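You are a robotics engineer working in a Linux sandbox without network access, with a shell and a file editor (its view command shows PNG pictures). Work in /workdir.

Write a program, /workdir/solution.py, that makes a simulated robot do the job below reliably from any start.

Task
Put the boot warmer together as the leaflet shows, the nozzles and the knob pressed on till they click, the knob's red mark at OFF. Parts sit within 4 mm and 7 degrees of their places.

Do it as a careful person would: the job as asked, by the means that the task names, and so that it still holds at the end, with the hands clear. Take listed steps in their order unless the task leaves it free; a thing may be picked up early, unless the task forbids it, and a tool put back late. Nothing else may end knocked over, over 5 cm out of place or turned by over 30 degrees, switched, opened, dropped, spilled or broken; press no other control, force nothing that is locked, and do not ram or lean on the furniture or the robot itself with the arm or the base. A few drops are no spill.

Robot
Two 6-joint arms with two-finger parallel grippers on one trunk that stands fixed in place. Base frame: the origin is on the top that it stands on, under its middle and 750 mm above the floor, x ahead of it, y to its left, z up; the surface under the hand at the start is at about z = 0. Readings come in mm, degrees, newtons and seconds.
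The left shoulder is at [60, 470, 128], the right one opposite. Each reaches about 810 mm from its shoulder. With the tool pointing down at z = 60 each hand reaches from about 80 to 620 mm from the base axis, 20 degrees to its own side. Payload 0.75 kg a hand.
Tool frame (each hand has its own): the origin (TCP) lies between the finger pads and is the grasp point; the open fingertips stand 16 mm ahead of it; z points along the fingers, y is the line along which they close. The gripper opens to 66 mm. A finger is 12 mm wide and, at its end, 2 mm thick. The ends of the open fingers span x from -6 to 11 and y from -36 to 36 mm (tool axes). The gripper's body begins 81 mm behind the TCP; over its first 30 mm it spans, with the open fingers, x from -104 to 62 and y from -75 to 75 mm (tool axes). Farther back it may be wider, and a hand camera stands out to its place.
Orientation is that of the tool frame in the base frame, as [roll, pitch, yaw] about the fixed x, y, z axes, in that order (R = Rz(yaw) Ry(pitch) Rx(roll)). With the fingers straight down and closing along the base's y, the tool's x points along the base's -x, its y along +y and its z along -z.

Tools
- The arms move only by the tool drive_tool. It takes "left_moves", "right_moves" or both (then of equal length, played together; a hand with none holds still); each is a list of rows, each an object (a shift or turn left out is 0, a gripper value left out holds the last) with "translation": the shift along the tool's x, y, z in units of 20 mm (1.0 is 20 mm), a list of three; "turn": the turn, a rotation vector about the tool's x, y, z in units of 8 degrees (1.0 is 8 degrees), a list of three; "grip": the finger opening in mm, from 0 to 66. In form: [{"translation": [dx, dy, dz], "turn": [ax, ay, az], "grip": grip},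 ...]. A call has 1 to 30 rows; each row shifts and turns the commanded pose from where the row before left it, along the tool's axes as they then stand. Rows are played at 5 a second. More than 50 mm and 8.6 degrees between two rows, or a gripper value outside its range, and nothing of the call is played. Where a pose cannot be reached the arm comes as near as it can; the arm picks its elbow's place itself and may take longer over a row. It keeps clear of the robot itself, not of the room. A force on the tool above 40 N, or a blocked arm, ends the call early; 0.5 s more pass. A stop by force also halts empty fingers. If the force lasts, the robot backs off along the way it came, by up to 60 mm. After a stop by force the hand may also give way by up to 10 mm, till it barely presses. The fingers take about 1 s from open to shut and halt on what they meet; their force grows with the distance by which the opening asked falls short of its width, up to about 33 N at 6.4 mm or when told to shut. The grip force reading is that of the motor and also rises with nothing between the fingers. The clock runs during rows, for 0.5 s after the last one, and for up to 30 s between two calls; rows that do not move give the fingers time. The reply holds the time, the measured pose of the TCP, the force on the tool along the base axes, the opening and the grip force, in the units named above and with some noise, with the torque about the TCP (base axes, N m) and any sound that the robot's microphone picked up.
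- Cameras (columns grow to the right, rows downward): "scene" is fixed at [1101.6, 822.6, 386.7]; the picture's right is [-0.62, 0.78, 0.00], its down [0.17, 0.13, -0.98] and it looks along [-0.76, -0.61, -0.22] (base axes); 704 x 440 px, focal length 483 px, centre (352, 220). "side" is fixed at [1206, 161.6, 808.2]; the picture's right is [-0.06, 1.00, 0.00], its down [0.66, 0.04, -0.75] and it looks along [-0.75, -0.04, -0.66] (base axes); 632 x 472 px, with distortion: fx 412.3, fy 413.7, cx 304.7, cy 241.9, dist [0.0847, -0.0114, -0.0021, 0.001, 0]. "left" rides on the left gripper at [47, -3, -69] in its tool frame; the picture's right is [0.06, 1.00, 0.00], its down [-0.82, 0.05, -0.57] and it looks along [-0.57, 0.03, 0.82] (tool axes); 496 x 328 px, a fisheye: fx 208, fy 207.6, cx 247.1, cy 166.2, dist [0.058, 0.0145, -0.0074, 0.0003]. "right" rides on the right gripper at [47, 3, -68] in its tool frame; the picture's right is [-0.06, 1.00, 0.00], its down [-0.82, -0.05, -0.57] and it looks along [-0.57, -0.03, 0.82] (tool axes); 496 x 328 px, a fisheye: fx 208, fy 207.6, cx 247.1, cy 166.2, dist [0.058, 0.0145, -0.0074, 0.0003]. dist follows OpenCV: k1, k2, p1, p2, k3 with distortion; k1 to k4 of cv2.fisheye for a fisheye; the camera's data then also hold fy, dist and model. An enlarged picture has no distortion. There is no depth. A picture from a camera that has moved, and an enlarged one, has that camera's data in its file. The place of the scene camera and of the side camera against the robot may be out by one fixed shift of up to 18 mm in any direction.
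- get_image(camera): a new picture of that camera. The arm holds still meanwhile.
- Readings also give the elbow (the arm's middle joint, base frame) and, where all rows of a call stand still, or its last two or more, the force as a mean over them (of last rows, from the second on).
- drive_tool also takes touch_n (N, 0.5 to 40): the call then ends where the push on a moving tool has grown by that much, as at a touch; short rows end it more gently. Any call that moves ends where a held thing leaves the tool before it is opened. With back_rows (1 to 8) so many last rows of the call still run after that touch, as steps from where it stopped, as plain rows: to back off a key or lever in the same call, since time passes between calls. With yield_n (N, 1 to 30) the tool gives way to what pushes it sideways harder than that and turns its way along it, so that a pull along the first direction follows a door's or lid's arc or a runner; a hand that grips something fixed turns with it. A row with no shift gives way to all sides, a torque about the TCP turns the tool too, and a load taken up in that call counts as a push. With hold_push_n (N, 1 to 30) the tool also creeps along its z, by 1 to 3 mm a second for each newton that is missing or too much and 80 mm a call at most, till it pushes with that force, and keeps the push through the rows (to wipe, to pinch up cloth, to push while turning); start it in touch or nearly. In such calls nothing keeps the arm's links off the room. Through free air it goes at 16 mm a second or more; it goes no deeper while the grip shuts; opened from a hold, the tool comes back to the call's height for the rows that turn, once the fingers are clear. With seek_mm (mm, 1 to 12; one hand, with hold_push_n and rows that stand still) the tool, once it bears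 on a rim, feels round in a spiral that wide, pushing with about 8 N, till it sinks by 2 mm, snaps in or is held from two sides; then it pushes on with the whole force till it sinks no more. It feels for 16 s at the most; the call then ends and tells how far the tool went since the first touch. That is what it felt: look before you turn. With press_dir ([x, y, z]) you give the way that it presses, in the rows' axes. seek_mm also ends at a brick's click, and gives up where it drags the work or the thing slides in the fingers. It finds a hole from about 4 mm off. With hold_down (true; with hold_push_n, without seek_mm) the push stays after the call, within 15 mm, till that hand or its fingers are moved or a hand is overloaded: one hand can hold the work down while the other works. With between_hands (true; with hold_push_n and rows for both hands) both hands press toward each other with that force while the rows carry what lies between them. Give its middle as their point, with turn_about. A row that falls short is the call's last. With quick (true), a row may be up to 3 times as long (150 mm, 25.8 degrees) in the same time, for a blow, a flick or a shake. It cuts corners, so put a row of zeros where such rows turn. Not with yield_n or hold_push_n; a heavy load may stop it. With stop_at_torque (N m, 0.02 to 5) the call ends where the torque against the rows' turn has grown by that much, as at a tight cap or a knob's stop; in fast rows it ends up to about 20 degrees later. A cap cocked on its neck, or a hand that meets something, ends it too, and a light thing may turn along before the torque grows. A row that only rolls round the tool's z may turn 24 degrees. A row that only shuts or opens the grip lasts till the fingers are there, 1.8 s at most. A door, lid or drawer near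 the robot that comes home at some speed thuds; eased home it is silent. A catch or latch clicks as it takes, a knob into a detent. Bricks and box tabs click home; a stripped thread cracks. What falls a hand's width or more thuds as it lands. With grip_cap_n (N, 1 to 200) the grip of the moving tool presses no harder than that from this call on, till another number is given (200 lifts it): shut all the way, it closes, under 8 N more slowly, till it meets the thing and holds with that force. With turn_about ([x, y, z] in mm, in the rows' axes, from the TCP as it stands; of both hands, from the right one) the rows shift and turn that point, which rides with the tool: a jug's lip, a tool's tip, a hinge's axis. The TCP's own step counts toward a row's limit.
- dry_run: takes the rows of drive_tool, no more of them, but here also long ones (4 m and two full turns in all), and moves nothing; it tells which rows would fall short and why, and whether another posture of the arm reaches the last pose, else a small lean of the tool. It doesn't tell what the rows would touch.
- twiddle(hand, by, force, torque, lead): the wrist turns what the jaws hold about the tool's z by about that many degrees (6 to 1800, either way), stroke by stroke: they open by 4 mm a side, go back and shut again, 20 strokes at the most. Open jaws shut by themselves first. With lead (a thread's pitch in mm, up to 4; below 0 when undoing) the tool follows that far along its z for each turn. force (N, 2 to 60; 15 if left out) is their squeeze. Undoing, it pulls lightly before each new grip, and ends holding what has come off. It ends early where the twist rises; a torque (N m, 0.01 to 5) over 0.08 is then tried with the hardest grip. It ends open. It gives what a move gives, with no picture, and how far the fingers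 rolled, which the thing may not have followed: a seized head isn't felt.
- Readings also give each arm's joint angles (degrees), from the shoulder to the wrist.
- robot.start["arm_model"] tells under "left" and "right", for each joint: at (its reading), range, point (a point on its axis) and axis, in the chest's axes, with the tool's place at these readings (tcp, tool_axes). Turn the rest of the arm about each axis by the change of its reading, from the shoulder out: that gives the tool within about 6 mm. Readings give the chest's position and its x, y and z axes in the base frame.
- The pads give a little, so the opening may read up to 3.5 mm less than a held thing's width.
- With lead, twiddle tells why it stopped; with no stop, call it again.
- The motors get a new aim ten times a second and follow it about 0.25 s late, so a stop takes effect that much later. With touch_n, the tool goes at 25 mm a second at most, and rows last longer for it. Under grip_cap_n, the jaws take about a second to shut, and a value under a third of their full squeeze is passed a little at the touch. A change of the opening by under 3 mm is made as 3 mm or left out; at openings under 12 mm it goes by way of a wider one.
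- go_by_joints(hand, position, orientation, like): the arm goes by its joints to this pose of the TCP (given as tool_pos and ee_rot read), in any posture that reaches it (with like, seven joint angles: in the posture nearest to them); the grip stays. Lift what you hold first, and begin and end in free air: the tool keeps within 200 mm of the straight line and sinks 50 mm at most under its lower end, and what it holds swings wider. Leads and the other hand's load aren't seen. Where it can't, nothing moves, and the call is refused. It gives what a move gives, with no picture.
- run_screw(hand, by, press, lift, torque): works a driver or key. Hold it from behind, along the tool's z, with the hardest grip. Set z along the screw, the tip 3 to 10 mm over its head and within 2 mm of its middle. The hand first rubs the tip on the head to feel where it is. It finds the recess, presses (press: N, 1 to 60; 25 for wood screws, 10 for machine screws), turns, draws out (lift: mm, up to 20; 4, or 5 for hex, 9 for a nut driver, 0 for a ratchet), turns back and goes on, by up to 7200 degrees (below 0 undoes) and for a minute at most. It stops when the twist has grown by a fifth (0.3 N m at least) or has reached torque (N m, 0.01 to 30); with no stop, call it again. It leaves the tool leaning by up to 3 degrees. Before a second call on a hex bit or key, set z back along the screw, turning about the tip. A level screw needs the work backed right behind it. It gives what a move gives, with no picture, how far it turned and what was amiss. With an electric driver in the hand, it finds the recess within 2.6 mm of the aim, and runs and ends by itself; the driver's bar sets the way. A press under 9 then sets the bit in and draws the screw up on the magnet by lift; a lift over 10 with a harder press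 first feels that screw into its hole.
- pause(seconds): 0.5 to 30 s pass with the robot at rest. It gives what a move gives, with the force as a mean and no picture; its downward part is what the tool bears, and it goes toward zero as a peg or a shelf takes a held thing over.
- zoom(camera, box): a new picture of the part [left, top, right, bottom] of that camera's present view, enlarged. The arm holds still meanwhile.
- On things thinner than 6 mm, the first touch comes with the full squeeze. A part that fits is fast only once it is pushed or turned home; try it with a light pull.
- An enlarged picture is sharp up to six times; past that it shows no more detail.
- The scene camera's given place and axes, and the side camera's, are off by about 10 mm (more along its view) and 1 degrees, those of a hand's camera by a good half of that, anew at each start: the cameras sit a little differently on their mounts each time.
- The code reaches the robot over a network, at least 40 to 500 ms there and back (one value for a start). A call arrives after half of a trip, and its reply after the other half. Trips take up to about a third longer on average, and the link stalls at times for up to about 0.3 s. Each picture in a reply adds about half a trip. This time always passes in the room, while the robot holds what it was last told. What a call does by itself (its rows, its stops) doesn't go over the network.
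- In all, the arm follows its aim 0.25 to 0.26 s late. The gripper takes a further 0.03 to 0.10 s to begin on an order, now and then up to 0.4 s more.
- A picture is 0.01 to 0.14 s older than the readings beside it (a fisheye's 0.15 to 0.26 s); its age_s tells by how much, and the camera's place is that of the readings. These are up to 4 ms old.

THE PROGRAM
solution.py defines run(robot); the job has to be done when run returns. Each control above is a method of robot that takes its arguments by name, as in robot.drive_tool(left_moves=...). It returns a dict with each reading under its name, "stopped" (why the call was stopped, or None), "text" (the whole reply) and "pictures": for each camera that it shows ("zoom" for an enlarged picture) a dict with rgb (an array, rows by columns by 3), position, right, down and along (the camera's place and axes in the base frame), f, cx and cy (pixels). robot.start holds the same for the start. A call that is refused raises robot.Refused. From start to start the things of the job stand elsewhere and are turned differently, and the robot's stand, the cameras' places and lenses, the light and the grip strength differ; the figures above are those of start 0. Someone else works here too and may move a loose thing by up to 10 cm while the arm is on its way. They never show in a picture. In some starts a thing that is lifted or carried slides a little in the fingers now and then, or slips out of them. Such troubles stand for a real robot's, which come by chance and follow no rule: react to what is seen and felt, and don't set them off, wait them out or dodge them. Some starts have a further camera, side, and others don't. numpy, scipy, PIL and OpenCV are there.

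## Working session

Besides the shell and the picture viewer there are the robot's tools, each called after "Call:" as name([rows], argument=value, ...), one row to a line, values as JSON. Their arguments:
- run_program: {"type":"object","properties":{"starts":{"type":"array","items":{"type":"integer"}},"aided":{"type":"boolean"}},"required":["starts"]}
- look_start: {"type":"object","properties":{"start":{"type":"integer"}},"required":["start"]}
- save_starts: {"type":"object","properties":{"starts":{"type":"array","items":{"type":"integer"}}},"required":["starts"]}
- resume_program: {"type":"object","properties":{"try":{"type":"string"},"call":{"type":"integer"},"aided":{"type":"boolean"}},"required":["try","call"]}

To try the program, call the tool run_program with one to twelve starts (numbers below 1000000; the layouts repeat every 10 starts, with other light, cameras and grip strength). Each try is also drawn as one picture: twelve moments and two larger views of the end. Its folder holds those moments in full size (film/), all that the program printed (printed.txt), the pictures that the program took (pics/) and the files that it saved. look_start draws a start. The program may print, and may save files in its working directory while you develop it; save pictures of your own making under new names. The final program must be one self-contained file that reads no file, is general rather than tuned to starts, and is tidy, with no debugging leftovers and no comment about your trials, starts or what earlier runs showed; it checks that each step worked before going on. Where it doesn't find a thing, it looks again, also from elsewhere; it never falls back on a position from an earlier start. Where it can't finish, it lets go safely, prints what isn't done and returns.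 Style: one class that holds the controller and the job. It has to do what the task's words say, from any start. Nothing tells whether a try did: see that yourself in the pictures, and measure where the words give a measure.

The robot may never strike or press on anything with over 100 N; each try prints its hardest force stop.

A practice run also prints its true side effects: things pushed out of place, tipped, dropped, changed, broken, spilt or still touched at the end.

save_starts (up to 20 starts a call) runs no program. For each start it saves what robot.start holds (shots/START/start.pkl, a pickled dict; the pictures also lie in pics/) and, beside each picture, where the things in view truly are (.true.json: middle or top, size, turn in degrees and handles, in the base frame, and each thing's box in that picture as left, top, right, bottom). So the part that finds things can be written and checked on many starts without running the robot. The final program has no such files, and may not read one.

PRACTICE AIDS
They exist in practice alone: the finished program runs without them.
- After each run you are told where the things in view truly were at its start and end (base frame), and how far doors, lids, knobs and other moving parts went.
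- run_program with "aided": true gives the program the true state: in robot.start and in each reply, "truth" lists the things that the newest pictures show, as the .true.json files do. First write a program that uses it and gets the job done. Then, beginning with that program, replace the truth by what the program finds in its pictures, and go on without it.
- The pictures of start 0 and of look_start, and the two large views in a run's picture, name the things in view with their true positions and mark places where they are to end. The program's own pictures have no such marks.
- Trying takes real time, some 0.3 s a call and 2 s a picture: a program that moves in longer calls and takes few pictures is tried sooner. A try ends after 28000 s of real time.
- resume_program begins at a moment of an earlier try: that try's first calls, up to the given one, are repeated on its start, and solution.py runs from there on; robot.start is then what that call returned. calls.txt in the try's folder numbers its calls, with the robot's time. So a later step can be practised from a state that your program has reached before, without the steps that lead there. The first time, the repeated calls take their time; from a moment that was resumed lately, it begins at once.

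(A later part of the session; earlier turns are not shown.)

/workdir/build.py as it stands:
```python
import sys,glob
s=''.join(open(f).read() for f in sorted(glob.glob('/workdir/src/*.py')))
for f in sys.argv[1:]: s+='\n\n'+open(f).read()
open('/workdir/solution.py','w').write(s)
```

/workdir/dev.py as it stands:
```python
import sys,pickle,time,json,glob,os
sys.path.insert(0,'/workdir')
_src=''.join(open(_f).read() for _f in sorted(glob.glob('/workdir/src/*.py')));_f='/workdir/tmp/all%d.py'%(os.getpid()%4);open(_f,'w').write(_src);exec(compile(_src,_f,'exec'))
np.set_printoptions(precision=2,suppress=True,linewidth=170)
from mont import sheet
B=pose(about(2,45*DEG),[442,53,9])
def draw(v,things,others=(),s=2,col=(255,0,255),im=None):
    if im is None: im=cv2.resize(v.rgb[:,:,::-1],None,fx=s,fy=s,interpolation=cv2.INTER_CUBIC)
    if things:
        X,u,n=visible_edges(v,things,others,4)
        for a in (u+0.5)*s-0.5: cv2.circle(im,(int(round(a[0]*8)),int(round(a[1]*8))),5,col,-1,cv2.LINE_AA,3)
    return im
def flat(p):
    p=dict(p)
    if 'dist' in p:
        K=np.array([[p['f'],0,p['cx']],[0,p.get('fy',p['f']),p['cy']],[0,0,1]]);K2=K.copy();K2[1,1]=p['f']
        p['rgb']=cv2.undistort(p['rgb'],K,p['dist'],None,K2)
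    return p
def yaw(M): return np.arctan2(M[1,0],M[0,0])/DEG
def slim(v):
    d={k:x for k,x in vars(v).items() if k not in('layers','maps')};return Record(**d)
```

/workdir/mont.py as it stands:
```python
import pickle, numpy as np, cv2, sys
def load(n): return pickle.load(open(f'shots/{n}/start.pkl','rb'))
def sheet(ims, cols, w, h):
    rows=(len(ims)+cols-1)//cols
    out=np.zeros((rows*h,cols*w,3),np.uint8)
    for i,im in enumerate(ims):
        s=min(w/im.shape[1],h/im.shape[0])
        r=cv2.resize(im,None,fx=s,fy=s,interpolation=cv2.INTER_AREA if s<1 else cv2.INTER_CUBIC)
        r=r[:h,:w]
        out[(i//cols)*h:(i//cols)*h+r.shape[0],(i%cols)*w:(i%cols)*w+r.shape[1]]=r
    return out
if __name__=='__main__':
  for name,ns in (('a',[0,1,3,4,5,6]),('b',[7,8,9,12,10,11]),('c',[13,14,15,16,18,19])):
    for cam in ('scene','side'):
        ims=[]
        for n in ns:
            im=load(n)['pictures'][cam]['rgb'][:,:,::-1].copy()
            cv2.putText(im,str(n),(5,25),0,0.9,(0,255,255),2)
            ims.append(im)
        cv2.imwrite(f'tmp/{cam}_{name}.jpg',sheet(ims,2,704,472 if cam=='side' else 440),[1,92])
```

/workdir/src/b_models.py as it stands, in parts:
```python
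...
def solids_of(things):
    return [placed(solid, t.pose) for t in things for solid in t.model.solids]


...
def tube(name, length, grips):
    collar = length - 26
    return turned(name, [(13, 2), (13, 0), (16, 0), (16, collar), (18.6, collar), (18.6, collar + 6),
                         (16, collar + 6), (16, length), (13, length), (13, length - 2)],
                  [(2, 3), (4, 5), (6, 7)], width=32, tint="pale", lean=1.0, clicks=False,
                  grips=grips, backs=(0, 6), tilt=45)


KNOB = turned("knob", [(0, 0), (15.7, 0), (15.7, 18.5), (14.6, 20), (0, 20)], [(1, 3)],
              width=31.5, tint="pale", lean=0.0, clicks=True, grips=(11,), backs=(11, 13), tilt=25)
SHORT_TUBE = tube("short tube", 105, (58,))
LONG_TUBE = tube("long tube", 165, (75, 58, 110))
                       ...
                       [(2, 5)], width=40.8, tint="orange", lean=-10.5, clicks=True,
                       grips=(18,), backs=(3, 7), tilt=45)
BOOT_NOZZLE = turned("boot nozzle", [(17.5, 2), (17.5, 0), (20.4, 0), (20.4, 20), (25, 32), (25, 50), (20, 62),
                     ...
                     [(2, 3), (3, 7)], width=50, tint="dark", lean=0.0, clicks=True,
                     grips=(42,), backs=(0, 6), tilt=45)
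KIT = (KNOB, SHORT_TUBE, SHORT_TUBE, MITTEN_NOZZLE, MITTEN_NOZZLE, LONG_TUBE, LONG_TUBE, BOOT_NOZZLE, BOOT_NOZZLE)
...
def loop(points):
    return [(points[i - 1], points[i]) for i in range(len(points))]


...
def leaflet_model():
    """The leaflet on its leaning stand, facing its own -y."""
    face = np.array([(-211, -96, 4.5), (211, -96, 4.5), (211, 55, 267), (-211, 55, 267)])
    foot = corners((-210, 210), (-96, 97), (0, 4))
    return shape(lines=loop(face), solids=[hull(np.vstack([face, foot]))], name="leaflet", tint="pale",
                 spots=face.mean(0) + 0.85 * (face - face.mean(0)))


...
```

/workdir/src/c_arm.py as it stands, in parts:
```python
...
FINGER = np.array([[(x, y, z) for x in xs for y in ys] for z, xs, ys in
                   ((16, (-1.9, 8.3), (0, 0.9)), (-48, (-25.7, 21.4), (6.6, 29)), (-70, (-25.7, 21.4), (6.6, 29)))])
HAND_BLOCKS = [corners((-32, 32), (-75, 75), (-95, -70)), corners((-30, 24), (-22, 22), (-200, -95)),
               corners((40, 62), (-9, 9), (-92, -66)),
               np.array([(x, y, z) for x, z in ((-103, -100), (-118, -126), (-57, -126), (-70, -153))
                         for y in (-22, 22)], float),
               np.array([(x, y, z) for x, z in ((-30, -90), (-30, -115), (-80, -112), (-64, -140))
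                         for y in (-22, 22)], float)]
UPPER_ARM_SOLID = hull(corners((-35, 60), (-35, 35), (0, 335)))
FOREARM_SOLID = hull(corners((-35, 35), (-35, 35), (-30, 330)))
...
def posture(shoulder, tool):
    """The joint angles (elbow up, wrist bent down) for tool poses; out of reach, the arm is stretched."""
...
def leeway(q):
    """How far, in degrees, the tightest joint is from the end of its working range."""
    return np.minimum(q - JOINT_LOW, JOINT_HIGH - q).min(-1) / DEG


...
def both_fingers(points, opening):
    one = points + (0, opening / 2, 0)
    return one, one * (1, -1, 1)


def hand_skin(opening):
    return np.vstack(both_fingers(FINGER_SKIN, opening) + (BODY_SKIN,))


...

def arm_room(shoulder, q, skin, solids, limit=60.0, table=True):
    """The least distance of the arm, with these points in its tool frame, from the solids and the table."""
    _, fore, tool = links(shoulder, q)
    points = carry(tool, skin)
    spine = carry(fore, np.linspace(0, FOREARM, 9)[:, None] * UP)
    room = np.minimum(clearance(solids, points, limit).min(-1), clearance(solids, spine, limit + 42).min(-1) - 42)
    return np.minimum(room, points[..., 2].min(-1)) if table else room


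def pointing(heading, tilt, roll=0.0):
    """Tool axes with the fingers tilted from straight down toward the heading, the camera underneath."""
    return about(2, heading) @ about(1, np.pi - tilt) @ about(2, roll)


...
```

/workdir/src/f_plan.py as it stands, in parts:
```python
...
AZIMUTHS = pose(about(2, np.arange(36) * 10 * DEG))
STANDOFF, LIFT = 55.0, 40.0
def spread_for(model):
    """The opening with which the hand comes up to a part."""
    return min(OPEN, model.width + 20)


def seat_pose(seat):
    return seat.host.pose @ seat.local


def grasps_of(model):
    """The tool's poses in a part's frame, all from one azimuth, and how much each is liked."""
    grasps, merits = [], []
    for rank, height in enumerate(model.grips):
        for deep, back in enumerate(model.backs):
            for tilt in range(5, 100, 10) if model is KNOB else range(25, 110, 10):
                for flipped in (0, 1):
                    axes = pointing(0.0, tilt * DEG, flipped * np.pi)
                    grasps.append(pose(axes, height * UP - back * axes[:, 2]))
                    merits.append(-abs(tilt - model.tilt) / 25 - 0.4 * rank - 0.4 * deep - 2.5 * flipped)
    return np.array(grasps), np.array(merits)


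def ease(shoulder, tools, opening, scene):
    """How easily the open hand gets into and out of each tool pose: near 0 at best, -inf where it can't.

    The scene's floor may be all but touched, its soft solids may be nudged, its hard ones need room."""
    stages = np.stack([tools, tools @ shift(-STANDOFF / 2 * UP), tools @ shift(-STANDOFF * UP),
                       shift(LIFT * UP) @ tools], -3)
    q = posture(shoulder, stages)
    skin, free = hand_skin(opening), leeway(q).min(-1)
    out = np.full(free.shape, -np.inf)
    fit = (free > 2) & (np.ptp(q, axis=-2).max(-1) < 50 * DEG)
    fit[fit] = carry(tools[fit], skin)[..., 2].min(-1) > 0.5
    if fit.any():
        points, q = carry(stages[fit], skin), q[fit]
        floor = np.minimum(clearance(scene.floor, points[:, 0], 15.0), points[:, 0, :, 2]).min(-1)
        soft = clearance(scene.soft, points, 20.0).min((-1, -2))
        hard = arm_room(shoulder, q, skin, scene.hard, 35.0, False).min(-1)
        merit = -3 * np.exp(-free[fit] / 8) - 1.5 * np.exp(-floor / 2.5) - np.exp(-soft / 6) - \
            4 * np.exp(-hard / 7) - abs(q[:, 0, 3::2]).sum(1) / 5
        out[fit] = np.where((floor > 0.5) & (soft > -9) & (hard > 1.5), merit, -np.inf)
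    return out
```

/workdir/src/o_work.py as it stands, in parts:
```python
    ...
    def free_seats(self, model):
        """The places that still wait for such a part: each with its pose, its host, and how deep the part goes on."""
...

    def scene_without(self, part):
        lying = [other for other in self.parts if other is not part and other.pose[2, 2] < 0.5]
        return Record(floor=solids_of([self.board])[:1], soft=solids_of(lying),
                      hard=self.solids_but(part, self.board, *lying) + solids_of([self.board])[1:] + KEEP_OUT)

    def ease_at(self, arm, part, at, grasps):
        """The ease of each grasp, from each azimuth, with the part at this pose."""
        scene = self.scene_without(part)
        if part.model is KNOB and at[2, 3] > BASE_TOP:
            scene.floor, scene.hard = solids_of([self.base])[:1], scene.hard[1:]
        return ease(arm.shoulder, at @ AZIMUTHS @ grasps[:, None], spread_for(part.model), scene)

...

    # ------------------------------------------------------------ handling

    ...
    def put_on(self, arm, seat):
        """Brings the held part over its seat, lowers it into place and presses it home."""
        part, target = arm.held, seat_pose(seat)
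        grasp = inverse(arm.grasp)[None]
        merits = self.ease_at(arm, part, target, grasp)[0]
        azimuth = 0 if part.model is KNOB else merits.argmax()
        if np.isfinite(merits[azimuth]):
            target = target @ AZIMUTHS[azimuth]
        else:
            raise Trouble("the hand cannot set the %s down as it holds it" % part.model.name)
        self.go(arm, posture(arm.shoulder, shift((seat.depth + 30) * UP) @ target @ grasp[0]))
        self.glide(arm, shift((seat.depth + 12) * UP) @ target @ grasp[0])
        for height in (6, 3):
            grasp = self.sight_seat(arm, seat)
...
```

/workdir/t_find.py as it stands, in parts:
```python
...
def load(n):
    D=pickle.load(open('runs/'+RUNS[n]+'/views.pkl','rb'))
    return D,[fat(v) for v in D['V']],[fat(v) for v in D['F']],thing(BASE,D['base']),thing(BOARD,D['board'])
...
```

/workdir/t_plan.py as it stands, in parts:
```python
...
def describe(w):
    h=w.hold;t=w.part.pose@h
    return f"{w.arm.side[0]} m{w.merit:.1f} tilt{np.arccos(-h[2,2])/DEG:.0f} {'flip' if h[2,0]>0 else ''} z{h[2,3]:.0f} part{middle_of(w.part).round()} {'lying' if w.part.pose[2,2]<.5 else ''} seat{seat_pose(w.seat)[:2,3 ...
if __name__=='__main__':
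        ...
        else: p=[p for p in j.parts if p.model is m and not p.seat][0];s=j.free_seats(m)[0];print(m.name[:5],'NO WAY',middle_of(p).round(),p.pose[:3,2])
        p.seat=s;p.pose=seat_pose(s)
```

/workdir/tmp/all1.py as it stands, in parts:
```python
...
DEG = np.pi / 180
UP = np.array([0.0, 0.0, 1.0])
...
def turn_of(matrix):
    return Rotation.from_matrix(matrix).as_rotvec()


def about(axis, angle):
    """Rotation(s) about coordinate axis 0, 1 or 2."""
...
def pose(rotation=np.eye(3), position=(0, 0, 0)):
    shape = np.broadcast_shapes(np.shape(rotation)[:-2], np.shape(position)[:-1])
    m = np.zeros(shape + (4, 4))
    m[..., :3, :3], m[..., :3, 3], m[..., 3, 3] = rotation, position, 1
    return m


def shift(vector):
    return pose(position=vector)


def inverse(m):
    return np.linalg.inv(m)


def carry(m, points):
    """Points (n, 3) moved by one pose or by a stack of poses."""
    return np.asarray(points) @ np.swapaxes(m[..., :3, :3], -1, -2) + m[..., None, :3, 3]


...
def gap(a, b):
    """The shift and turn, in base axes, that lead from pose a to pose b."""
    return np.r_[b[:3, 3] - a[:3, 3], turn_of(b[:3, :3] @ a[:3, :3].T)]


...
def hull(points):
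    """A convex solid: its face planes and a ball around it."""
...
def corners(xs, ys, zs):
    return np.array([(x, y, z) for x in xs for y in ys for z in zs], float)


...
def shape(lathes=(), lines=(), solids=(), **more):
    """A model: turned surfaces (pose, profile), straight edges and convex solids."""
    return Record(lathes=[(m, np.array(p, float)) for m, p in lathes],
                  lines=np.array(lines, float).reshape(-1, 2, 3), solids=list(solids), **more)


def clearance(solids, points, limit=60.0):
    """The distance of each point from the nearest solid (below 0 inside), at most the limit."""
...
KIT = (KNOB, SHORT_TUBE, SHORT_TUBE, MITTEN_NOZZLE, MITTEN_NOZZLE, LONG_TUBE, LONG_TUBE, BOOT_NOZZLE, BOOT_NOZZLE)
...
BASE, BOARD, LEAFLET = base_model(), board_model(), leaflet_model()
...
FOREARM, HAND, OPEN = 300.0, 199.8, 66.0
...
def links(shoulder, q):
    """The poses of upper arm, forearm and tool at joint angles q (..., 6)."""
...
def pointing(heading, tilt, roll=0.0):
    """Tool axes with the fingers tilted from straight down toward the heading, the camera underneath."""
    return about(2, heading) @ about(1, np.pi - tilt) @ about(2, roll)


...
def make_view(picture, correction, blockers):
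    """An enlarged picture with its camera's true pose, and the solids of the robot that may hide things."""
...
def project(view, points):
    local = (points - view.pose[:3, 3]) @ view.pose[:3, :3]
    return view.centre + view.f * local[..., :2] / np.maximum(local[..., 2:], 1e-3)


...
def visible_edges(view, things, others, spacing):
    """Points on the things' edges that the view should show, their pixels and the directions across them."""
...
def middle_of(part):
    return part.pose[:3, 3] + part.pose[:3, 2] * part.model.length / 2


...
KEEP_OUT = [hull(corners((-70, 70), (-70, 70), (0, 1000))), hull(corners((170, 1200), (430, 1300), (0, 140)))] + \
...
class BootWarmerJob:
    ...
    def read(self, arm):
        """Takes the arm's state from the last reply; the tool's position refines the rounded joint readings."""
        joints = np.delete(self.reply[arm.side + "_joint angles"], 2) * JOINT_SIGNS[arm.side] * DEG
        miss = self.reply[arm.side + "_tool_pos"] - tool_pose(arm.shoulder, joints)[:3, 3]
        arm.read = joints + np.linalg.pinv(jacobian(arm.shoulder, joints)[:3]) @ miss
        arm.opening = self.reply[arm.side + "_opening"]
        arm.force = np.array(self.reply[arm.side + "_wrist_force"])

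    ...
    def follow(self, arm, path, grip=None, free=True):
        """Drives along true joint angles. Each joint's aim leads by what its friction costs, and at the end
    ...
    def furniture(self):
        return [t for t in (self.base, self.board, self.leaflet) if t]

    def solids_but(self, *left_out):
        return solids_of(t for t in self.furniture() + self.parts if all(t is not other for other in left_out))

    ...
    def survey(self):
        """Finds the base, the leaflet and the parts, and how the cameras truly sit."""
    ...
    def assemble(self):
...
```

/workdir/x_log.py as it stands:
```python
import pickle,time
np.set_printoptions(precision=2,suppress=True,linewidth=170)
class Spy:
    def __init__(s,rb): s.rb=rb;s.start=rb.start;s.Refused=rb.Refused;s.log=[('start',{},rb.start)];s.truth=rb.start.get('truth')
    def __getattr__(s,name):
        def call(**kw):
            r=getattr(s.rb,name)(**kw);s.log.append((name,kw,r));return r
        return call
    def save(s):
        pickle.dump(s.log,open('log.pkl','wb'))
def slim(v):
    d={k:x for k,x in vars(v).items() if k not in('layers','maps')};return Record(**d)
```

Call:
run_program(starts=[9], aided=true)

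```text
start 9: the program crashed; ended at 30 s after 21 calls; force stops 0; side effects: boot dryer leaflet is still touched; picture: runs/016_start9/film.png
truly, at the start (base frame, mm): long air tube middle [265.0, -275.0, 83.0], turned -46.0 degrees; short air tube middle [308.0, 148.0, 53.0], turned -84.0 degrees; short air tube middle [561.0, 238.0, 62.0], turned -161.0 degrees; long air tube middle [677.0, 115.0, 83.0], turned -143.0 degrees; boot nozzle middle [236.0, -136.0, 34.0], turned 164.0 degrees; mitten nozzle middle [398.0, -138.0, 19.0], turned -13.0 degrees; mitten nozzle middle [601.0, 148.0, 46.0], turned 45.0 degrees; boot nozzle middle [655.0, 202.0, 43.0], turned 45.0 degrees; timer knob middle [426.0, 287.0, 10.0], turned 47.0 degrees; boot warmer leaflet middle [144.0, 257.0, 133.0], turned 43.0 degrees; boot warmer base middle [442.0, 53.0, 46.0], turned 45.0 degrees; warmer parts board middle [421.0, 74.0, 15.0], turned 45.0 degrees
truly, at the end (base frame, mm): long air tube middle [265.0, -275.0, 83.0], turned -46.0 degrees; short air tube middle [308.0, 148.0, 53.0], turned -84.0 degrees; short air tube middle [561.0, 238.0, 62.0], turned -161.0 degrees; long air tube middle [677.0, 115.0, 83.0], turned -143.0 degrees; boot nozzle middle [236.0, -136.0, 34.0], turned 164.0 degrees; mitten nozzle middle [398.0, -138.0, 19.0], turned -13.0 degrees; mitten nozzle middle [601.0, 148.0, 46.0], turned 45.0 degrees; boot nozzle middle [655.0, 202.0, 43.0], turned 45.0 degrees; timer knob middle [426.0, 287.0, 10.0], turned 47.0 degrees; boot warmer base middle [442.0, 53.0, 46.0], turned 45.0 degrees; warmer parts board middle [421.0, 74.0, 15.0], turned 45.0 degrees
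30 31.36384325191714 [ 4.2 -4.4  2.8] None None []
32 31.634324374906665 [ 1.4 -1.5  1.5] None None 
34 33.23539033879172 [-2.   2.4 -1.8] None None 
36 35.991439853635065 [ 1.4 -2.   1. ] None None 
38 37.9221972264699 [ 1.6 -0.5  1.2] None None 
40 41.265899125009554 [ 4.9 -4.8  1.4] None None 
42 41.27223811704473 [-2.   3.  -0.4] None None 
44 42.614279045352085 [-1.7  2.  -1.5] None None 
46 45.77014567617043 [0.  1.2 0. ] None None 
Traceback (most recent call last):
  File "solution.py", line 1469, in run
    q[1]=a*DEG;j.follow(arm,between(j.joints(arm),q,10))
               ~~~~~~~~^^^^^^^^^^^^^^^^^^^^^^^^^^^^^^^^^
  File "solution.py", line 915, in follow
    told = self.send(arm, np.vstack([path + sag + way * slack, path[-1] + sag[-1]]), grip)
  File "solution.py", line 901, in send
    raise Trouble(self.reply["stopped"])
<run_path>.Trouble: stopped in row 6 (left hand): the arm was blocked (upper arm on something outside); the commanded pose is now the measured one
```

```bash
cd /workdir; ls runs/016_start9/pics | tail -4; cat > t_x.py <<'E'
from dev import *
f=sorted(glob.glob('runs/016_start9/pics/*zoom.png'))[-1];p=json.load(open(f[:-3]+'json'));p['rgb']=cv2.imread(f)[:,:,::-1].copy()
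v=make_view(p,np.eye(4),[]);q=np.array([-45,45.77,40,0,20,0])*DEG
up,fore,tool=links(np.array([60,470,128.]),q)
im=cv2.resize(v.rgb[:,:,::-1],None,fx=1.6,fy=1.6)
for M,pts in((up,[(0,0,z) for z in range(0,301,50)]+[(59.5,0,300)]),(fore,[(0,0,z) for z in range(50,301,50)])):
    for a in project(v,carry(M,pts))*1.6: cv2.circle(im,tuple(int(x) for x in a),3,(255,0,255),-1)
cv2.imwrite('tmp/a.jpg',im);print(v.f,v.pose[:3,3])
E
python3 t_x.py
```

```text
022_zoom.json
022_zoom.png
024_zoom.json
024_zoom.png
1170.7 [1223.6  112.8  538. ]
```

View /workdir/tmp/a.jpg

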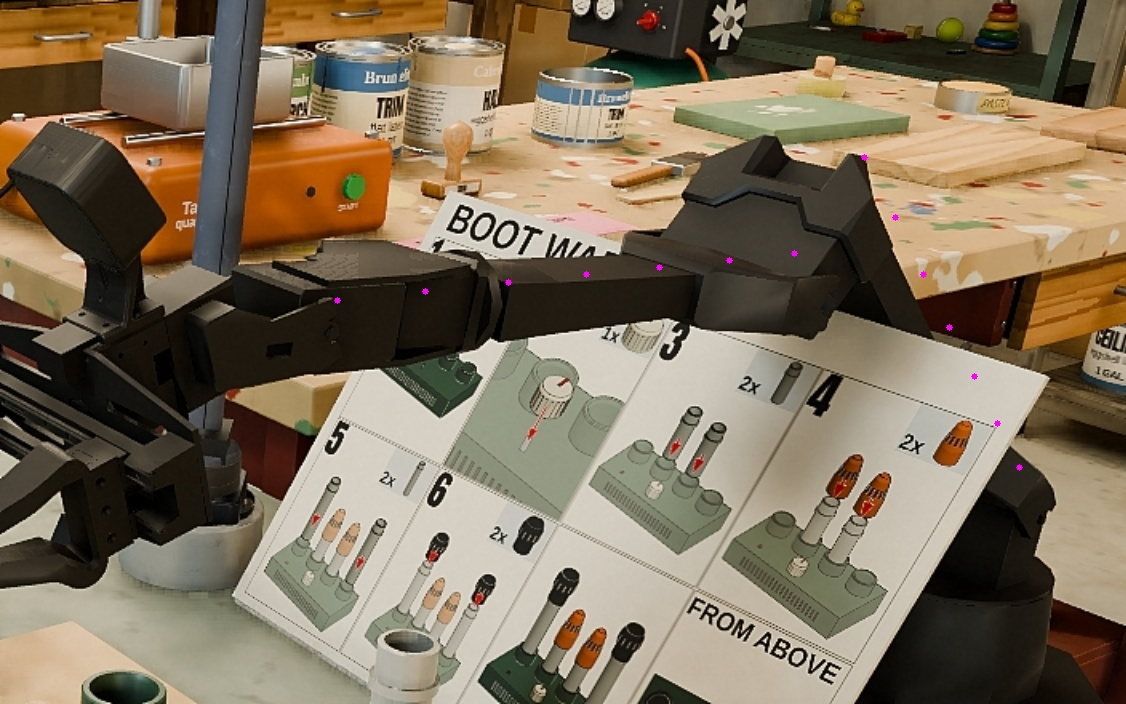

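```bash
cd /workdir
python3 - <<'E'
p='src/c_arm.py';s=open(p).read()
a=s.index('def arm_room');b=s.index('def pointing')
s=s[:a]+'''def arm_room(shoulder, q, skin, solids, limit=60.0, table=True):
    """The least distance of the arm, with these points in its tool frame, from the solids and the table.

    Near the shoulder and the elbow the arm strays less, so there a distance counts for more."""
    upper, fore, tool = links(shoulder, q)
    points = carry(tool, skin)
    inner = np.concatenate([carry(upper, UPPER_ARM_SKIN), carry(fore, ELBOW_SKIN)], -2)
    room = np.min([clearance(solids, points, limit).min(-1), 2 * clearance(solids, inner, limit / 2).min(-1),
                   (clearance(solids, carry(fore, FOREARM_SPINE), limit + 36) - FOREARM_RADII).min(-1)], axis=0)
    return np.minimum(room, points[..., 2].min(-1)) if table else room


'''+s[b:]
s=s.replace('''UPPER_ARM_SOLID =''','''UPPER_ARM_SKIN = np.vstack([corners((10,), (-20, 20), range(130, 250, 9)),
                            [(x, y, 238 + 0.62 * x) for x in range(20, 81, 12) for y in (-42, 42)]])
ELBOW_SKIN = corners((20,), (-50, 50), range(-12, 80, 15))
FOREARM_SPINE, FOREARM_RADII = corners((0,), (0,), range(90, 301, 30)), np.array([25, 25, 25, 30, 36, 36, 36, 36])
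UPPER_ARM_SOLID =''')
open(p,'w').write(s)
p='src/b_models.py';s=open(p).read()
s=s.replace('''    return shape(lines=loop(face), solids=[hull(np.vstack([face, foot]))]''','''    ridge = [corner + about(0, a) @ (0, 2, 0) - 2 * UP for corner in face[2:] for a in np.arange(0, 181, 30) * DEG]
    return shape(lines=loop(face), solids=[hull(np.vstack([face[:2], ridge, foot]))]''')
open(p,'w').write(s)
p='src/f_plan.py';s=open(p).read()
a=s.index('def ease')
s=s[:a]+'''def stages_of(tools):
    """The poses that the hand passes through at a grasp: in it, on the way out, and lifted."""
    return np.stack([tools, tools @ shift(-STANDOFF / 2 * UP), tools @ shift(-STANDOFF * UP),
                     shift(LIFT * UP) @ tools], -3)


def reach_ease(shoulder, tools, opening):
    """How easily the joints take the hand into and out of each tool pose: near 0 at best, -inf where they can't."""
    q = posture(shoulder, stages_of(tools))
    free = leeway(q).min(-1)
    low = carry(tools, np.vstack(both_fingers(FINGER[0], opening) + tuple(HAND_BLOCKS)))[..., 2].min(-1)
    fit = (free > 2) & (np.ptp(q, axis=-2).max(-1) < 50 * DEG) & (low > 0.5)
    return np.where(fit, -3 * np.exp(-free.clip(0) / 8) - abs(q[..., 0, 3::2]).sum(-1) / 5, -np.inf)


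def ease(shoulder, tools, opening, scene):
    """The same with regard to a scene, whose floor may be all but touched, whose soft solids may be nudged,
    and whose hard ones need room."""
    out, skin = reach_ease(shoulder, tools, opening), hand_skin(opening)
    fit = np.isfinite(out)
    if fit.any():
        stages = stages_of(tools[fit])
        points = carry(stages, skin)
        floor = np.minimum(clearance(scene.floor, points[:, 0], 15.0), points[:, 0, :, 2]).min(-1)
        soft = clearance(scene.soft, points, 20.0).min((-1, -2))
        hard = arm_room(shoulder, posture(shoulder, stages), skin, scene.hard, 30.0, False).min(-1)
        out[fit] -= np.where((floor > 0.5) & (soft > -9) & (hard > 1.5),
                             1.5 * np.exp(-floor / 2.5) + np.exp(-soft / 6) + 4 * np.exp(-hard / 7), np.inf)
    return out


def best_hold(shoulder, model, stations):
    """The best way to hold a part that serves at all stations, each a pose of the part with its scene.

    Returns its merit and the tool's pose in the part's frame at the first station. Only the knob has to
    be held from the same side at each."""
    def merge(tables):
        return tables[0] + sum(t if model is KNOB else t.max(-1, keepdims=True) for t in tables[1:])

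    grasps, liking = grasps_of(model)
    opening, holds, best = spread_for(model), AZIMUTHS @ grasps[:, None], (-np.inf, None)
    hopes = merge([reach_ease(shoulder, at @ holds, opening) for at, _ in stations]).max(1) + liking
    for k in np.argsort(-hopes):
        if hopes[k] <= best[0] + 0.6:
            break
        tables = []
        for at, scene in stations:
            if not tables or np.isfinite(tables[-1]).any():
                tables.append(ease(shoulder, at @ holds[k], opening, scene))
        total = merge(tables) + liking[k]
        if total.max() > best[0]:
            best = total.max(), holds[k, total.argmax()]
    return best
'''
open(p,'w').write(s)
p='src/o_work.py';s=open(p).read()
a=s.index('    def scene_without');b=s.index('    # ------------------------------------------------------------ handling')
s=s[:a]+'''    def scene(self, part, seat=None):
        """What the hand has to mind at a part's resting place, or at its seat."""
        lying = [other for other in self.parts if other is not part and other.pose[2, 2] < 0.5]
        ground = self.base if seat else self.board
        solids = solids_of([ground])
        return Record(floor=solids[:1], soft=solids_of(lying),
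                      hard=self.solids_but(part, ground, *lying) + solids[1:] + KEEP_OUT)

    def best_way(self, part, seat):
        """The better arm for taking a part straight to a seat, and its hold."""
        stations = [(part.pose, self.scene(part)), (seat_pose(seat), self.scene(part, seat))]
        ways = [(*best_hold(arm.shoulder, part.model, stations), arm) for arm in self.arms]
        merit, hold, arm = max(ways, key=lambda way: way[0])
        return Record(merit=merit, hold=hold, arm=arm, part=part, seat=seat)

    def plan(self, model):
        """Chooses the next part of a kind and its seat, so that its twin can follow."""
        loose, seats = [part for part in self.parts if part.model is model and not part.seat], self.free_seats(model)
        ways = [self.best_way(part, seat) for part in loose for seat in seats]
        for way in ways:
            way.outlook, was = 1.1 * max(way.merit, -30), way.part.pose
            if len(loose) > 1 and np.isfinite(way.merit):
                way.part.pose = seat_pose(way.seat)
                way.outlook += max(-12, self.best_way(loose[way.part is loose[0]], seats[way.seat is seats[0]]).merit)
                way.part.pose = was
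        return max(ways, key=lambda way: way.outlook)

'''+s[b:]
s=s.replace('''        grasp = inverse(arm.grasp)[None]
        merits = self.ease_at(arm, part, target, grasp)[0]
''','''        grasp = inverse(arm.grasp)[None]
        merits = ease(arm.shoulder, target @ AZIMUTHS @ grasp, spread_for(part.model), self.scene(part, seat))
''')
open(p,'w').write(s)
E
sed -i 's/ q{(posture(w.arm.shoulder,t)\/DEG).round()}/ q{(posture(w.arm.shoulder,t)\/DEG).round()[1:]}/' t_plan.py
(python3 t_plan.py 0 1 12 4 3 > tmp/o1 2>&1 &  python3 t_plan.py 5 7 8 9 6 > tmp/o2 2>&1; wait); cat tmp/o1 tmp/o2 | sed 's/\.\([] ]\)/\1/g; s/  */ /g' | grep -e == -e NO -e 'm-[4-9]' -e '[5-9]s$' -e '[0-9][0-9]s$' -e Error
```

```text
== 0
short l m-2.0 tilt25 z58 part[546 204 62] seat[445 95] q[ 34 74 24 59 -65] 5s
mitte NO WAY [621 133 28] [ 0.68 0.71 -0.18]
== 1
mitte NO WAY [602 149 46] [ 0 -0 1]
long r m-6.3 tilt75 z112 part[ 163 -243 18] lying seat[354 5] q[ -14 151 -26 39 -130] 0s
== 12
short l m-1.7 tilt35 z58 part[ 347 -104 62] seat[445 95] q[41 66 3 38 -6] 5s
mitte l m-5.9 tilt25 z24 part[602 149 47] seat[445 95] q[ 46 58 -12 53 28] 0s
long l m-1.2 tilt45 z75 part[ 314 -160 92] seat[490 141] q[43 62 -5 30 6] 9s
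== 4
mitte r m-5.1 tilt95 z18 part[271 -28 28] lying seat[400 50] q[36 74 -3 79 41] 6s
mitte l m-5.8 tilt25 z24 part[602 149 46] seat[445 95] q[ 46 58 -11 53 27] 1s
long r m-1.3 tilt45 z75 part[ 150 -170 84] seat[354 5] q[ 6 126 48 69 -130] 5s
== 3
boot NO WAY [745 189 25] [-0.71 -0.7 -0 ]
== 5
knob l m-4.0 tilt25 z23 part[443 200 19] seat[469 26] q[ 24 100 -30 50 86] 1s
short NO WAY [734 171 52] [-0 -0 1]
mitte NO WAY [605 35 19] [ 0.03 -0.98 -0.17]
long r m-1.3 tilt45 z75 part[ 203 -121 92] seat[354 5] q[ 12 115 50 67 -121] 6s
== 7
short l m-1.9 tilt25 z58 part[603 157 62] seat[445 95] q[ 45 55 12 57 -28] 5s
mitte r m-4.3 tilt95 z18 part[ 361 -205 19] lying seat[400 50] q[ 19 105 -7 56 -103] 1s
mitte NO WAY [644 92 19] [ 0.08 0.98 -0.19]
long r m-1.3 tilt45 z75 part[ 226 -125 92] seat[354 5] q[ 11 117 53 63 -118] 6s
== 8
short l m-5.9 tilt75 flip z60 part[276 161 18] lying seat[445 95] q[ 8 123 4 36 -19] 0s
mitte NO WAY [602 149 46] [-0 -0 1]
long r m-1.4 tilt45 z75 part[ 221 -250 83] seat[354 5] q[ 0 134 47 69 -133] 5s
== 9
mitte NO WAY [602 149 46] [ 0 -0.01 1 ]
long r m-1.4 tilt45 z75 part[ 264 -276 82] seat[354 5] q[ 2 133 47 69 -133] 5s
long l m-4.6 tilt55 z113 part[678 114 83] seat[490 141] q[45 59 -0 21 1] 1s
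== 6
knob l m-6.9 tilt15 flip z22 part[440 210 19] seat[469 26] q[38 72 2 85 8] 2s
mitte NO WAY [668 111 19] [-0.81 0.57 -0.17]
boot NO WAY [711 147 24] [-0.31 -0.95 0 ]
```

```bash
cd /workdir; python3 - <<'E'
p='src/b_models.py';s=open(p).read()
s=s.replace("grips=grips, backs=(0, 6), tilt=45)","grips=grips, pinches=(22, 42, length - 46, length - 4), backs=(0, 6), tilt=45)")
s=s.replace("clicks=True, grips=(11,), backs=(11, 13), tilt=25)","clicks=True,\n              grips=(11,), pinches=(12,), backs=(11, 13), tilt=25)")
s=s.replace("grips=(18,), backs=(3, 7), tilt=45)","grips=(18, 31, 42), pinches=(16, 30, 46), backs=(3, 7), tilt=45)")
s=s.replace("grips=(42,), backs=(0, 6), tilt=45)","grips=(42, 52), pinches=(43, 52), backs=(0, 6), tilt=45)")
open(p,'w').write(s)
p='src/f_plan.py';s=open(p).read()
a=s.index('def grasps_of');b=s.index('def stages_of')
s=s[:a]+'''def hold_of(height, back, tilt, roll):
    """The tool's pose in a part's frame, with the fingers aimed at a height on its axis."""
    axes = pointing(0.0, tilt * DEG, roll * DEG)
    return pose(axes, height * UP - back * axes[:, 2])


def firm_holds(model):
    """The holds from one azimuth with which a part can be put on, each with how much it is liked."""
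    return [(hold_of(height, back, tilt, roll), -abs(tilt - model.tilt) / 25 - 0.5 * rank - 0.4 * deep - roll / 70)
            for rank, height in enumerate(model.grips) for deep, back in enumerate(model.backs)
            for tilt in (range(5, 70, 10) if model is KNOB else range(25, 110, 10)) for roll in (0, 180)]


def loose_holds(part):
    """The holds that will do for moving a part elsewhere. Closing fingers turn a lying part into line with them."""
    model, lying = part.model, part.pose[2, 2] < 0.5
    holds = [(height, back, tilt, roll, np.arcsin(abs(np.sin(tilt * DEG) * np.sin(roll * DEG))) / DEG)
             for height in model.pinches for back in (model.backs[0], model.backs[1] + 3)
             for tilt in (range(15, 170, 10) if lying else range(5, 80, 5)) for roll in range(0, 360, 15 if lying else 180)]
    return [(hold_of(height, back, tilt, roll), -(skew / 25) ** 2 - back / 15 - abs(height - model.length / 2) / 60)
            for height, back, tilt, roll, skew in holds if skew < 42]


'''+s[b:]
s=s.replace('''def best_hold(shoulder, model, stations):
    """The best way to hold a part that serves at all stations, each a pose of the part with its scene.

    Returns its merit and the tool's pose in the part's frame at the first station. Only the knob has to
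    be held from the same side at each."""
    def merge(tables):
        return tables[0] + sum(t if model is KNOB else t.max(-1, keepdims=True) for t in tables[1:])

    grasps, liking = grasps_of(model)
    opening, holds, best = spread_for(model), AZIMUTHS @ grasps[:, None], (-np.inf, None)
''','''def best_hold(shoulder, choices, opening, stations, keyed=False):
    """The best of some holds, from any azimuth, that serves at all stations: poses of the part, each with its scene.

    Returns its merit and the hold at the first station. A keyed part is held from the same azimuth at each."""
    def merge(tables):
        return tables[0] + sum(t if keyed else t.max(-1, keepdims=True) for t in tables[1:])

    holds, liking = map(np.array, zip(*choices))
    holds, best = AZIMUTHS @ holds[:, None], (-np.inf, None)
''')
open(p,'w').write(s)
p='src/o_work.py';s=open(p).read()
s=s.replace('''        ways = [(*best_hold(arm.shoulder, part.model, stations), arm) for arm in self.arms]
        merit, hold, arm = max(ways, key=lambda way: way[0])
        return Record(merit=merit, hold=hold, arm=arm, part=part, seat=seat)
''','''        return self.best_arm(part, firm_holds(part.model), spread_for(part.model), stations, seat)

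    def best_pinch(self, part):
        """The better arm for merely lifting a part, and its hold."""
        scene = self.scene(part)
        scene.hard += solids_of([part]) if part.pose[2, 2] < 0.5 else []
        return self.best_arm(part, loose_holds(part), min(OPEN, part.model.width + 24), [(part.pose, scene)], None)

    def best_arm(self, part, choices, opening, stations, seat):
        ways = [(*best_hold(arm.shoulder, choices, opening, stations, part.model is KNOB), arm) for arm in self.arms]
        merit, hold, arm = max(ways, key=lambda way: way[0])
        return Record(merit=merit, hold=hold, opening=opening, arm=arm, part=part, seat=seat)
''')
open(p,'w').write(s)
s=open('t_plan.py').read()
s=s.replace("seat{seat_pose(w.seat)[:2,3].round()}","skew{np.arcsin(abs(h[2,1]))/DEG:.0f} seat{seat_pose(w.seat)[:2,3].round() if w.seat else ''}")
s=s.replace("        p.seat=s;p.pose","""        if w.merit<-5:
            t=time.time();w=j.best_pinch(p);print('   NO pinch:',describe(w) if np.isfinite(w.merit) else 'none',f'{time.time()-t:.0f}s')
        p.seat=s;p.pose""")
open('t_plan.py','w').write(s)
E
cat > allplan.sh <<'E'
(python3 t_plan.py 0 1 12 4 3 > tmp/o1 2>&1 &  python3 t_plan.py 5 7 8 9 6 > tmp/o2 2>&1; wait); cat tmp/o1 tmp/o2 | sed 's/\.\([] ]\)/\1/g; s/  */ /g' | grep -e == -e NO -e 'm-[5-9]' -e '[0-9][0-9]s$' -e Error
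E
sh allplan.sh
```

```text
== 0
mitte NO WAY [621 133 28] [ 0.68 0.71 -0.18]
 NO pinch: l m-4.7 tilt115 z12 part[621 133 28] lying skew27 seat q[ 47 59 18 46 -72] 6s
== 1
mitte l m-4.2 tilt25 z48 part[602 149 46] skew0 seat[445 95] q[ 45 56 12 56 -28] 12s
long r m-6.5 tilt75 z112 part[ 163 -243 18] lying skew0 seat[354 5] q[ -14 151 -26 39 -130] 0s
 NO pinch: r m-2.4 tilt115 flip z38 part[ 163 -243 18] lying skew0 seat q[ 17 112 4 76 8] 2s
== 12
long l m-1.2 tilt45 z75 part[ 314 -160 92] skew0 seat[490 141] q[43 62 -5 30 6] 10s
== 4
mitte l m-3.5 tilt35 z44 part[602 149 46] skew0 seat[445 95] q[ 39 72 -11 36 18] 13s
mitte r m-5.2 tilt95 z18 part[271 -28 28] lying skew0 seat[400 50] q[36 74 -3 79 41] 1s
 NO pinch: r m-1.8 tilt105 z15 part[271 -28 28] lying skew0 seat q[27 90 -2 58 43] 5s
== 3
boot NO WAY [745 189 25] [-0.71 -0.7 -0 ]
 NO pinch: none 0s
== 5
short NO WAY [734 171 52] [-0 -0 1]
 NO pinch: none 1s
mitte NO WAY [605 35 19] [ 0.03 -0.98 -0.17]
 NO pinch: r m-5.6 tilt55 flip z52 part[605 35 19] lying skew24 seat q[ 60 46 40 28 -60] 2s
== 7
mitte NO WAY [644 92 19] [ 0.08 0.98 -0.19]
 NO pinch: none 1s
== 8
short l m-6.0 tilt75 flip z60 part[276 161 18] lying skew0 seat[445 95] q[ 8 123 4 36 -19] 0s
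 NO pinch: l m-1.6 tilt85 flip z43 part[276 161 18] lying skew0 seat q[ 15 112 -0 51 -13] 1s
mitte l m-4.2 tilt25 z48 part[602 149 46] skew0 seat[445 95] q[ 45 56 12 56 -29] 12s
== 9
== 6
knob l m-7.0 tilt15 flip z22 part[440 210 19] skew0 seat[469 26] q[38 72 2 85 8] 2s
 NO pinch: l m-1.0 tilt5 z23 part[440 210 19] skew0 seat q[25 94 -1 57 10] 0s
mitte NO WAY [668 111 19] [-0.81 0.57 -0.17]
 NO pinch: none 1s
boot NO WAY [711 147 24] [-0.31 -0.95 0 ]
 NO pinch: none 0s
```

```bash
cd /workdir
cat > x_dev.py <<'E'
def draw(v,things,others=(),s=1,col=(255,0,255),im=None):
    if im is None: im=cv2.resize(v.rgb[:,:,::-1],None,fx=s,fy=s,interpolation=cv2.INTER_CUBIC)
    X,u,n=visible_edges(v,things,others,6)
    for a in (u+0.5)*s-0.5: cv2.circle(im,(int(round(a[0]*8)),int(round(a[1]*8))),5,col,-1,cv2.LINE_AA,3)
    return im
class Dev(BootWarmerJob):
    count=0
    def say(self,*a):
        print(len(self.robot.log)-1,'%.0f'%self.reply['t'],*a,file=self.out,flush=True)
    def note(self,tag,views=(),part=None,fit=None,seat=None,**k):
        o=''
        if fit: o+=' score %.2f n%d'%(fit.score,fit.count)
        if fit and tag in('pick','hold','joint','seated'):
            c=middle_of(part);o+=' moved %s %s'%(carry(fit.motion,[c])[0]-c,turn_of(fit.motion[:3,:3])/DEG)
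        if seat:
            r=inverse(seat_pose(seat))@part.pose;o+=' vs seat %s lean %s'%(r[:3,3],r[:2,2]/DEG)+(' yaw %.1f'%(np.arctan2(r[1,0],r[0,0])/DEG) if part.model is KNOB else '')
        if 'goal' in k:
            a=k['arm'];g=gap(k['goal']@k['grasp'],self.tool(a)@k['grasp']);o+=' off %s %s F %s op %.1f'%(g[:3],g[3:]/DEG,a.force,a.opening)
        if 'told' in k: o+=' '+' | '.join(l for l in k['told'].split('\n') if any(w in l for w in('sound','click','hear','micro')))
        if 'way' in k:
            w=k['way'];h=w.hold
            o+=' %s %s m%.1f'%(w.part.model.name,w.arm.side,w.merit)+('' if h is None else ' tilt%.0f %s z%.0f at %s'%(np.arccos(-h[2,2])/DEG,'flip' if h[2,0]>0 else '',h[2,3],middle_of(w.part).round()))
        if 'text' in k: o+=' '+str(k['text'])
        if views: o+=' #%d'%self.count
        for v in views:
            im=draw(v,[part],self.solids_but(part,*[p for p in self.parts if p.model is part.model and np.linalg.norm(middle_of(p)-middle_of(part))<30]))
            if seat: im=draw(v,[seat.host],solids_of([part]),col=(0,255,255),im=im)
            cv2.putText(im,'%d %s'%(self.count,tag),(4,20),0,0.7,(0,0,255),2)
            cv2.imwrite('n%03d.jpg'%self.count,im);self.count+=1
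        self.say(tag+o)
    def keep(self,name):
        st={k:v for k,v in vars(self).items() if k not in('robot','reply','lenses','out','sightings')};st['sightings']=[]
        pickle.dump(st,open(name,'wb'));self.say('KEPT',name)
    def restore(self,path):
        st=pickle.load(open(path,'rb'));models={m.name:m for m in KIT+(BASE,BOARD,LEAFLET)}
        self.__dict__.update(st)
        for t in self.furniture()+self.parts: t.model=models[t.model.name]
E
cat > x4.py <<'E'
def run(robot):
    import traceback
    rb=Spy(robot);j=Dev(rb);j.out=open('dev.txt','w')
    try:
        j.survey();j.say([(p.model.name[:5],round(float(p.merit),2)) for p in j.parts],list(j.fixed));j.keep('s0.pkl')
        j.assemble()
    except Exception: print(traceback.format_exc()[-900:])
    finally:
        for name,kw,r in rb.log[1:]: r.pop('pictures',None)
        rb.save()
E
python3 build.py x_log.py x_dev.py x4.py; python3 - <<'E'
import pickle
L=pickle.load(open('/workdir/runs/012_start6/log.pkl','rb'))
for n in ('zoom','drive_tool'):
    r=[l for l in L if l[0]==n][3][2];print(list(r));print(r['text'][:900])
E
```

```text
['stopped', 'text', '1.78 times; it has an f, cx and cy of its own', 'truth', 'pictures']
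1.78 times; it has an f, cx and cy of its own
['stopped', 'text', 't', 'left_tool_pos', 'left_ee_rot', 'left_wrist_force', 'left_ft_torque', 'left_opening', 'left_grasp_force', 'left_joint angles', 'left_elbow', 'right_tool_pos', 'right_ee_rot', 'right_wrist_force', 'right_ft_torque', 'right_opening', 'right_grasp_force', 'right_joint angles', 'right_elbow', "left joints allow a turn about the tool's z of", 'chest position', 'chest axes', 'truth', 'pictures']
t: 15.0
left_tool_pos: [302.2, 70.0, 333.5]
left_ee_rot: [-155.7, -8.3, -136.2]
left_wrist_force: [1.7, -2.8, 2.8]
left_ft_torque: [0.08, 0.08, -0.01]
left_opening: 66.1
left_grasp_force: 0.1
left_joint angles: [57.6, 7.4, 0.0, 64.0, 2.8, 83.2, 103.5]
left_elbow: [112.0, 388.0, 418.0]
right_tool_pos: [375.1, -473.6, 397.6]
right_ee_rot: [180.0, 32.1, 179.9]
right_wrist_force: [0.2, -0.5, 0.0]
right_ft_torque: [0.02, -0.1, 0.01]
right_opening: 66.1
right_grasp_force: 0.1
right_joint angles: [-0.9, -22.0, 0.0, 84.5, 0.5, 85.4, -0.8]
right_elbow: [3.0, -469.2, 428.9]
left joints allow a turn about the tool's z of: [270.0, -70.0]
chest position: [0.0, -0.2, 127.9]
chest axes: [[1.0, 0.0, 0.0], [0.0, 1.0, 0.0], [0.0, 0.0, 1.0]]
```

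Call:
run_program(starts=[12], aided=true)

```text
start 12: the program ran to its end; ended at 929 s after 461 calls; force stops 0; side effects: none; picture: runs/017_start12/film.png
truly, at the start (base frame, mm): long air tube middle [315.0, -159.0, 92.0], turned -117.0 degrees; short air tube middle [347.0, -104.0, 62.0], turned 11.0 degrees; short air tube middle [546.0, 204.0, 62.0], turned 45.0 degrees; long air tube middle [593.0, 32.0, 83.0], turned -73.0 degrees; boot nozzle middle [293.0, -257.0, 25.0], turned -90.0 degrees; mitten nozzle middle [413.0, -138.0, 20.0], turned 7.0 degrees; mitten nozzle middle [601.0, 148.0, 46.0], turned 45.0 degrees; boot nozzle middle [655.0, 202.0, 43.0], turned 45.0 degrees; timer knob middle [360.0, 214.0, 10.0], turned -73.0 degrees; boot warmer leaflet middle [222.0, 285.0, 133.0], turned 48.0 degrees; boot warmer base middle [442.0, 53.0, 46.0], turned 45.0 degrees; warmer parts board middle [421.0, 74.0, 15.0], turned 45.0 degrees
truly, at the end (base frame, mm): long air tube middle [490.0, 142.0, 140.0], turned -161.0 degrees; short air tube middle [444.0, 96.0, 110.0], turned 27.0 degrees; short air tube middle [399.0, 51.0, 110.0], turned 119.0 degrees; long air tube middle [354.0, 5.0, 140.0], turned -78.0 degrees; boot nozzle middle [354.0, 5.0, 236.0], turned -119.0 degrees; mitten nozzle middle [399.0, 51.0, 179.0], turned -174.0 degrees; mitten nozzle middle [444.0, 96.0, 179.0], turned 29.0 degrees; boot nozzle middle [490.0, 142.0, 236.0], turned 66.0 degrees; timer knob middle [469.0, 27.0, 67.0], turned 46.0 degrees; boot warmer base middle [442.0, 53.0, 46.0], turned 45.0 degrees; warmer parts board middle [421.0, 74.0, 15.0], turned 45.0 degrees; boot warmer leaflet middle [222.0, 285.0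, 133.0], turned 48.0 degrees; yellow t-shirt middle [555.0, 599.0, 34.0], its own corners (two of the hem, then the upper outer ends) [[581.0, 663.0, 1.0], [578.0, 593.0, 1.0], [470.0, 528.0, 1.0], [510.0, 619.0, 1.0]], the middle of its top edge [529.0, 601.0, 64.0], 17% lying open
```

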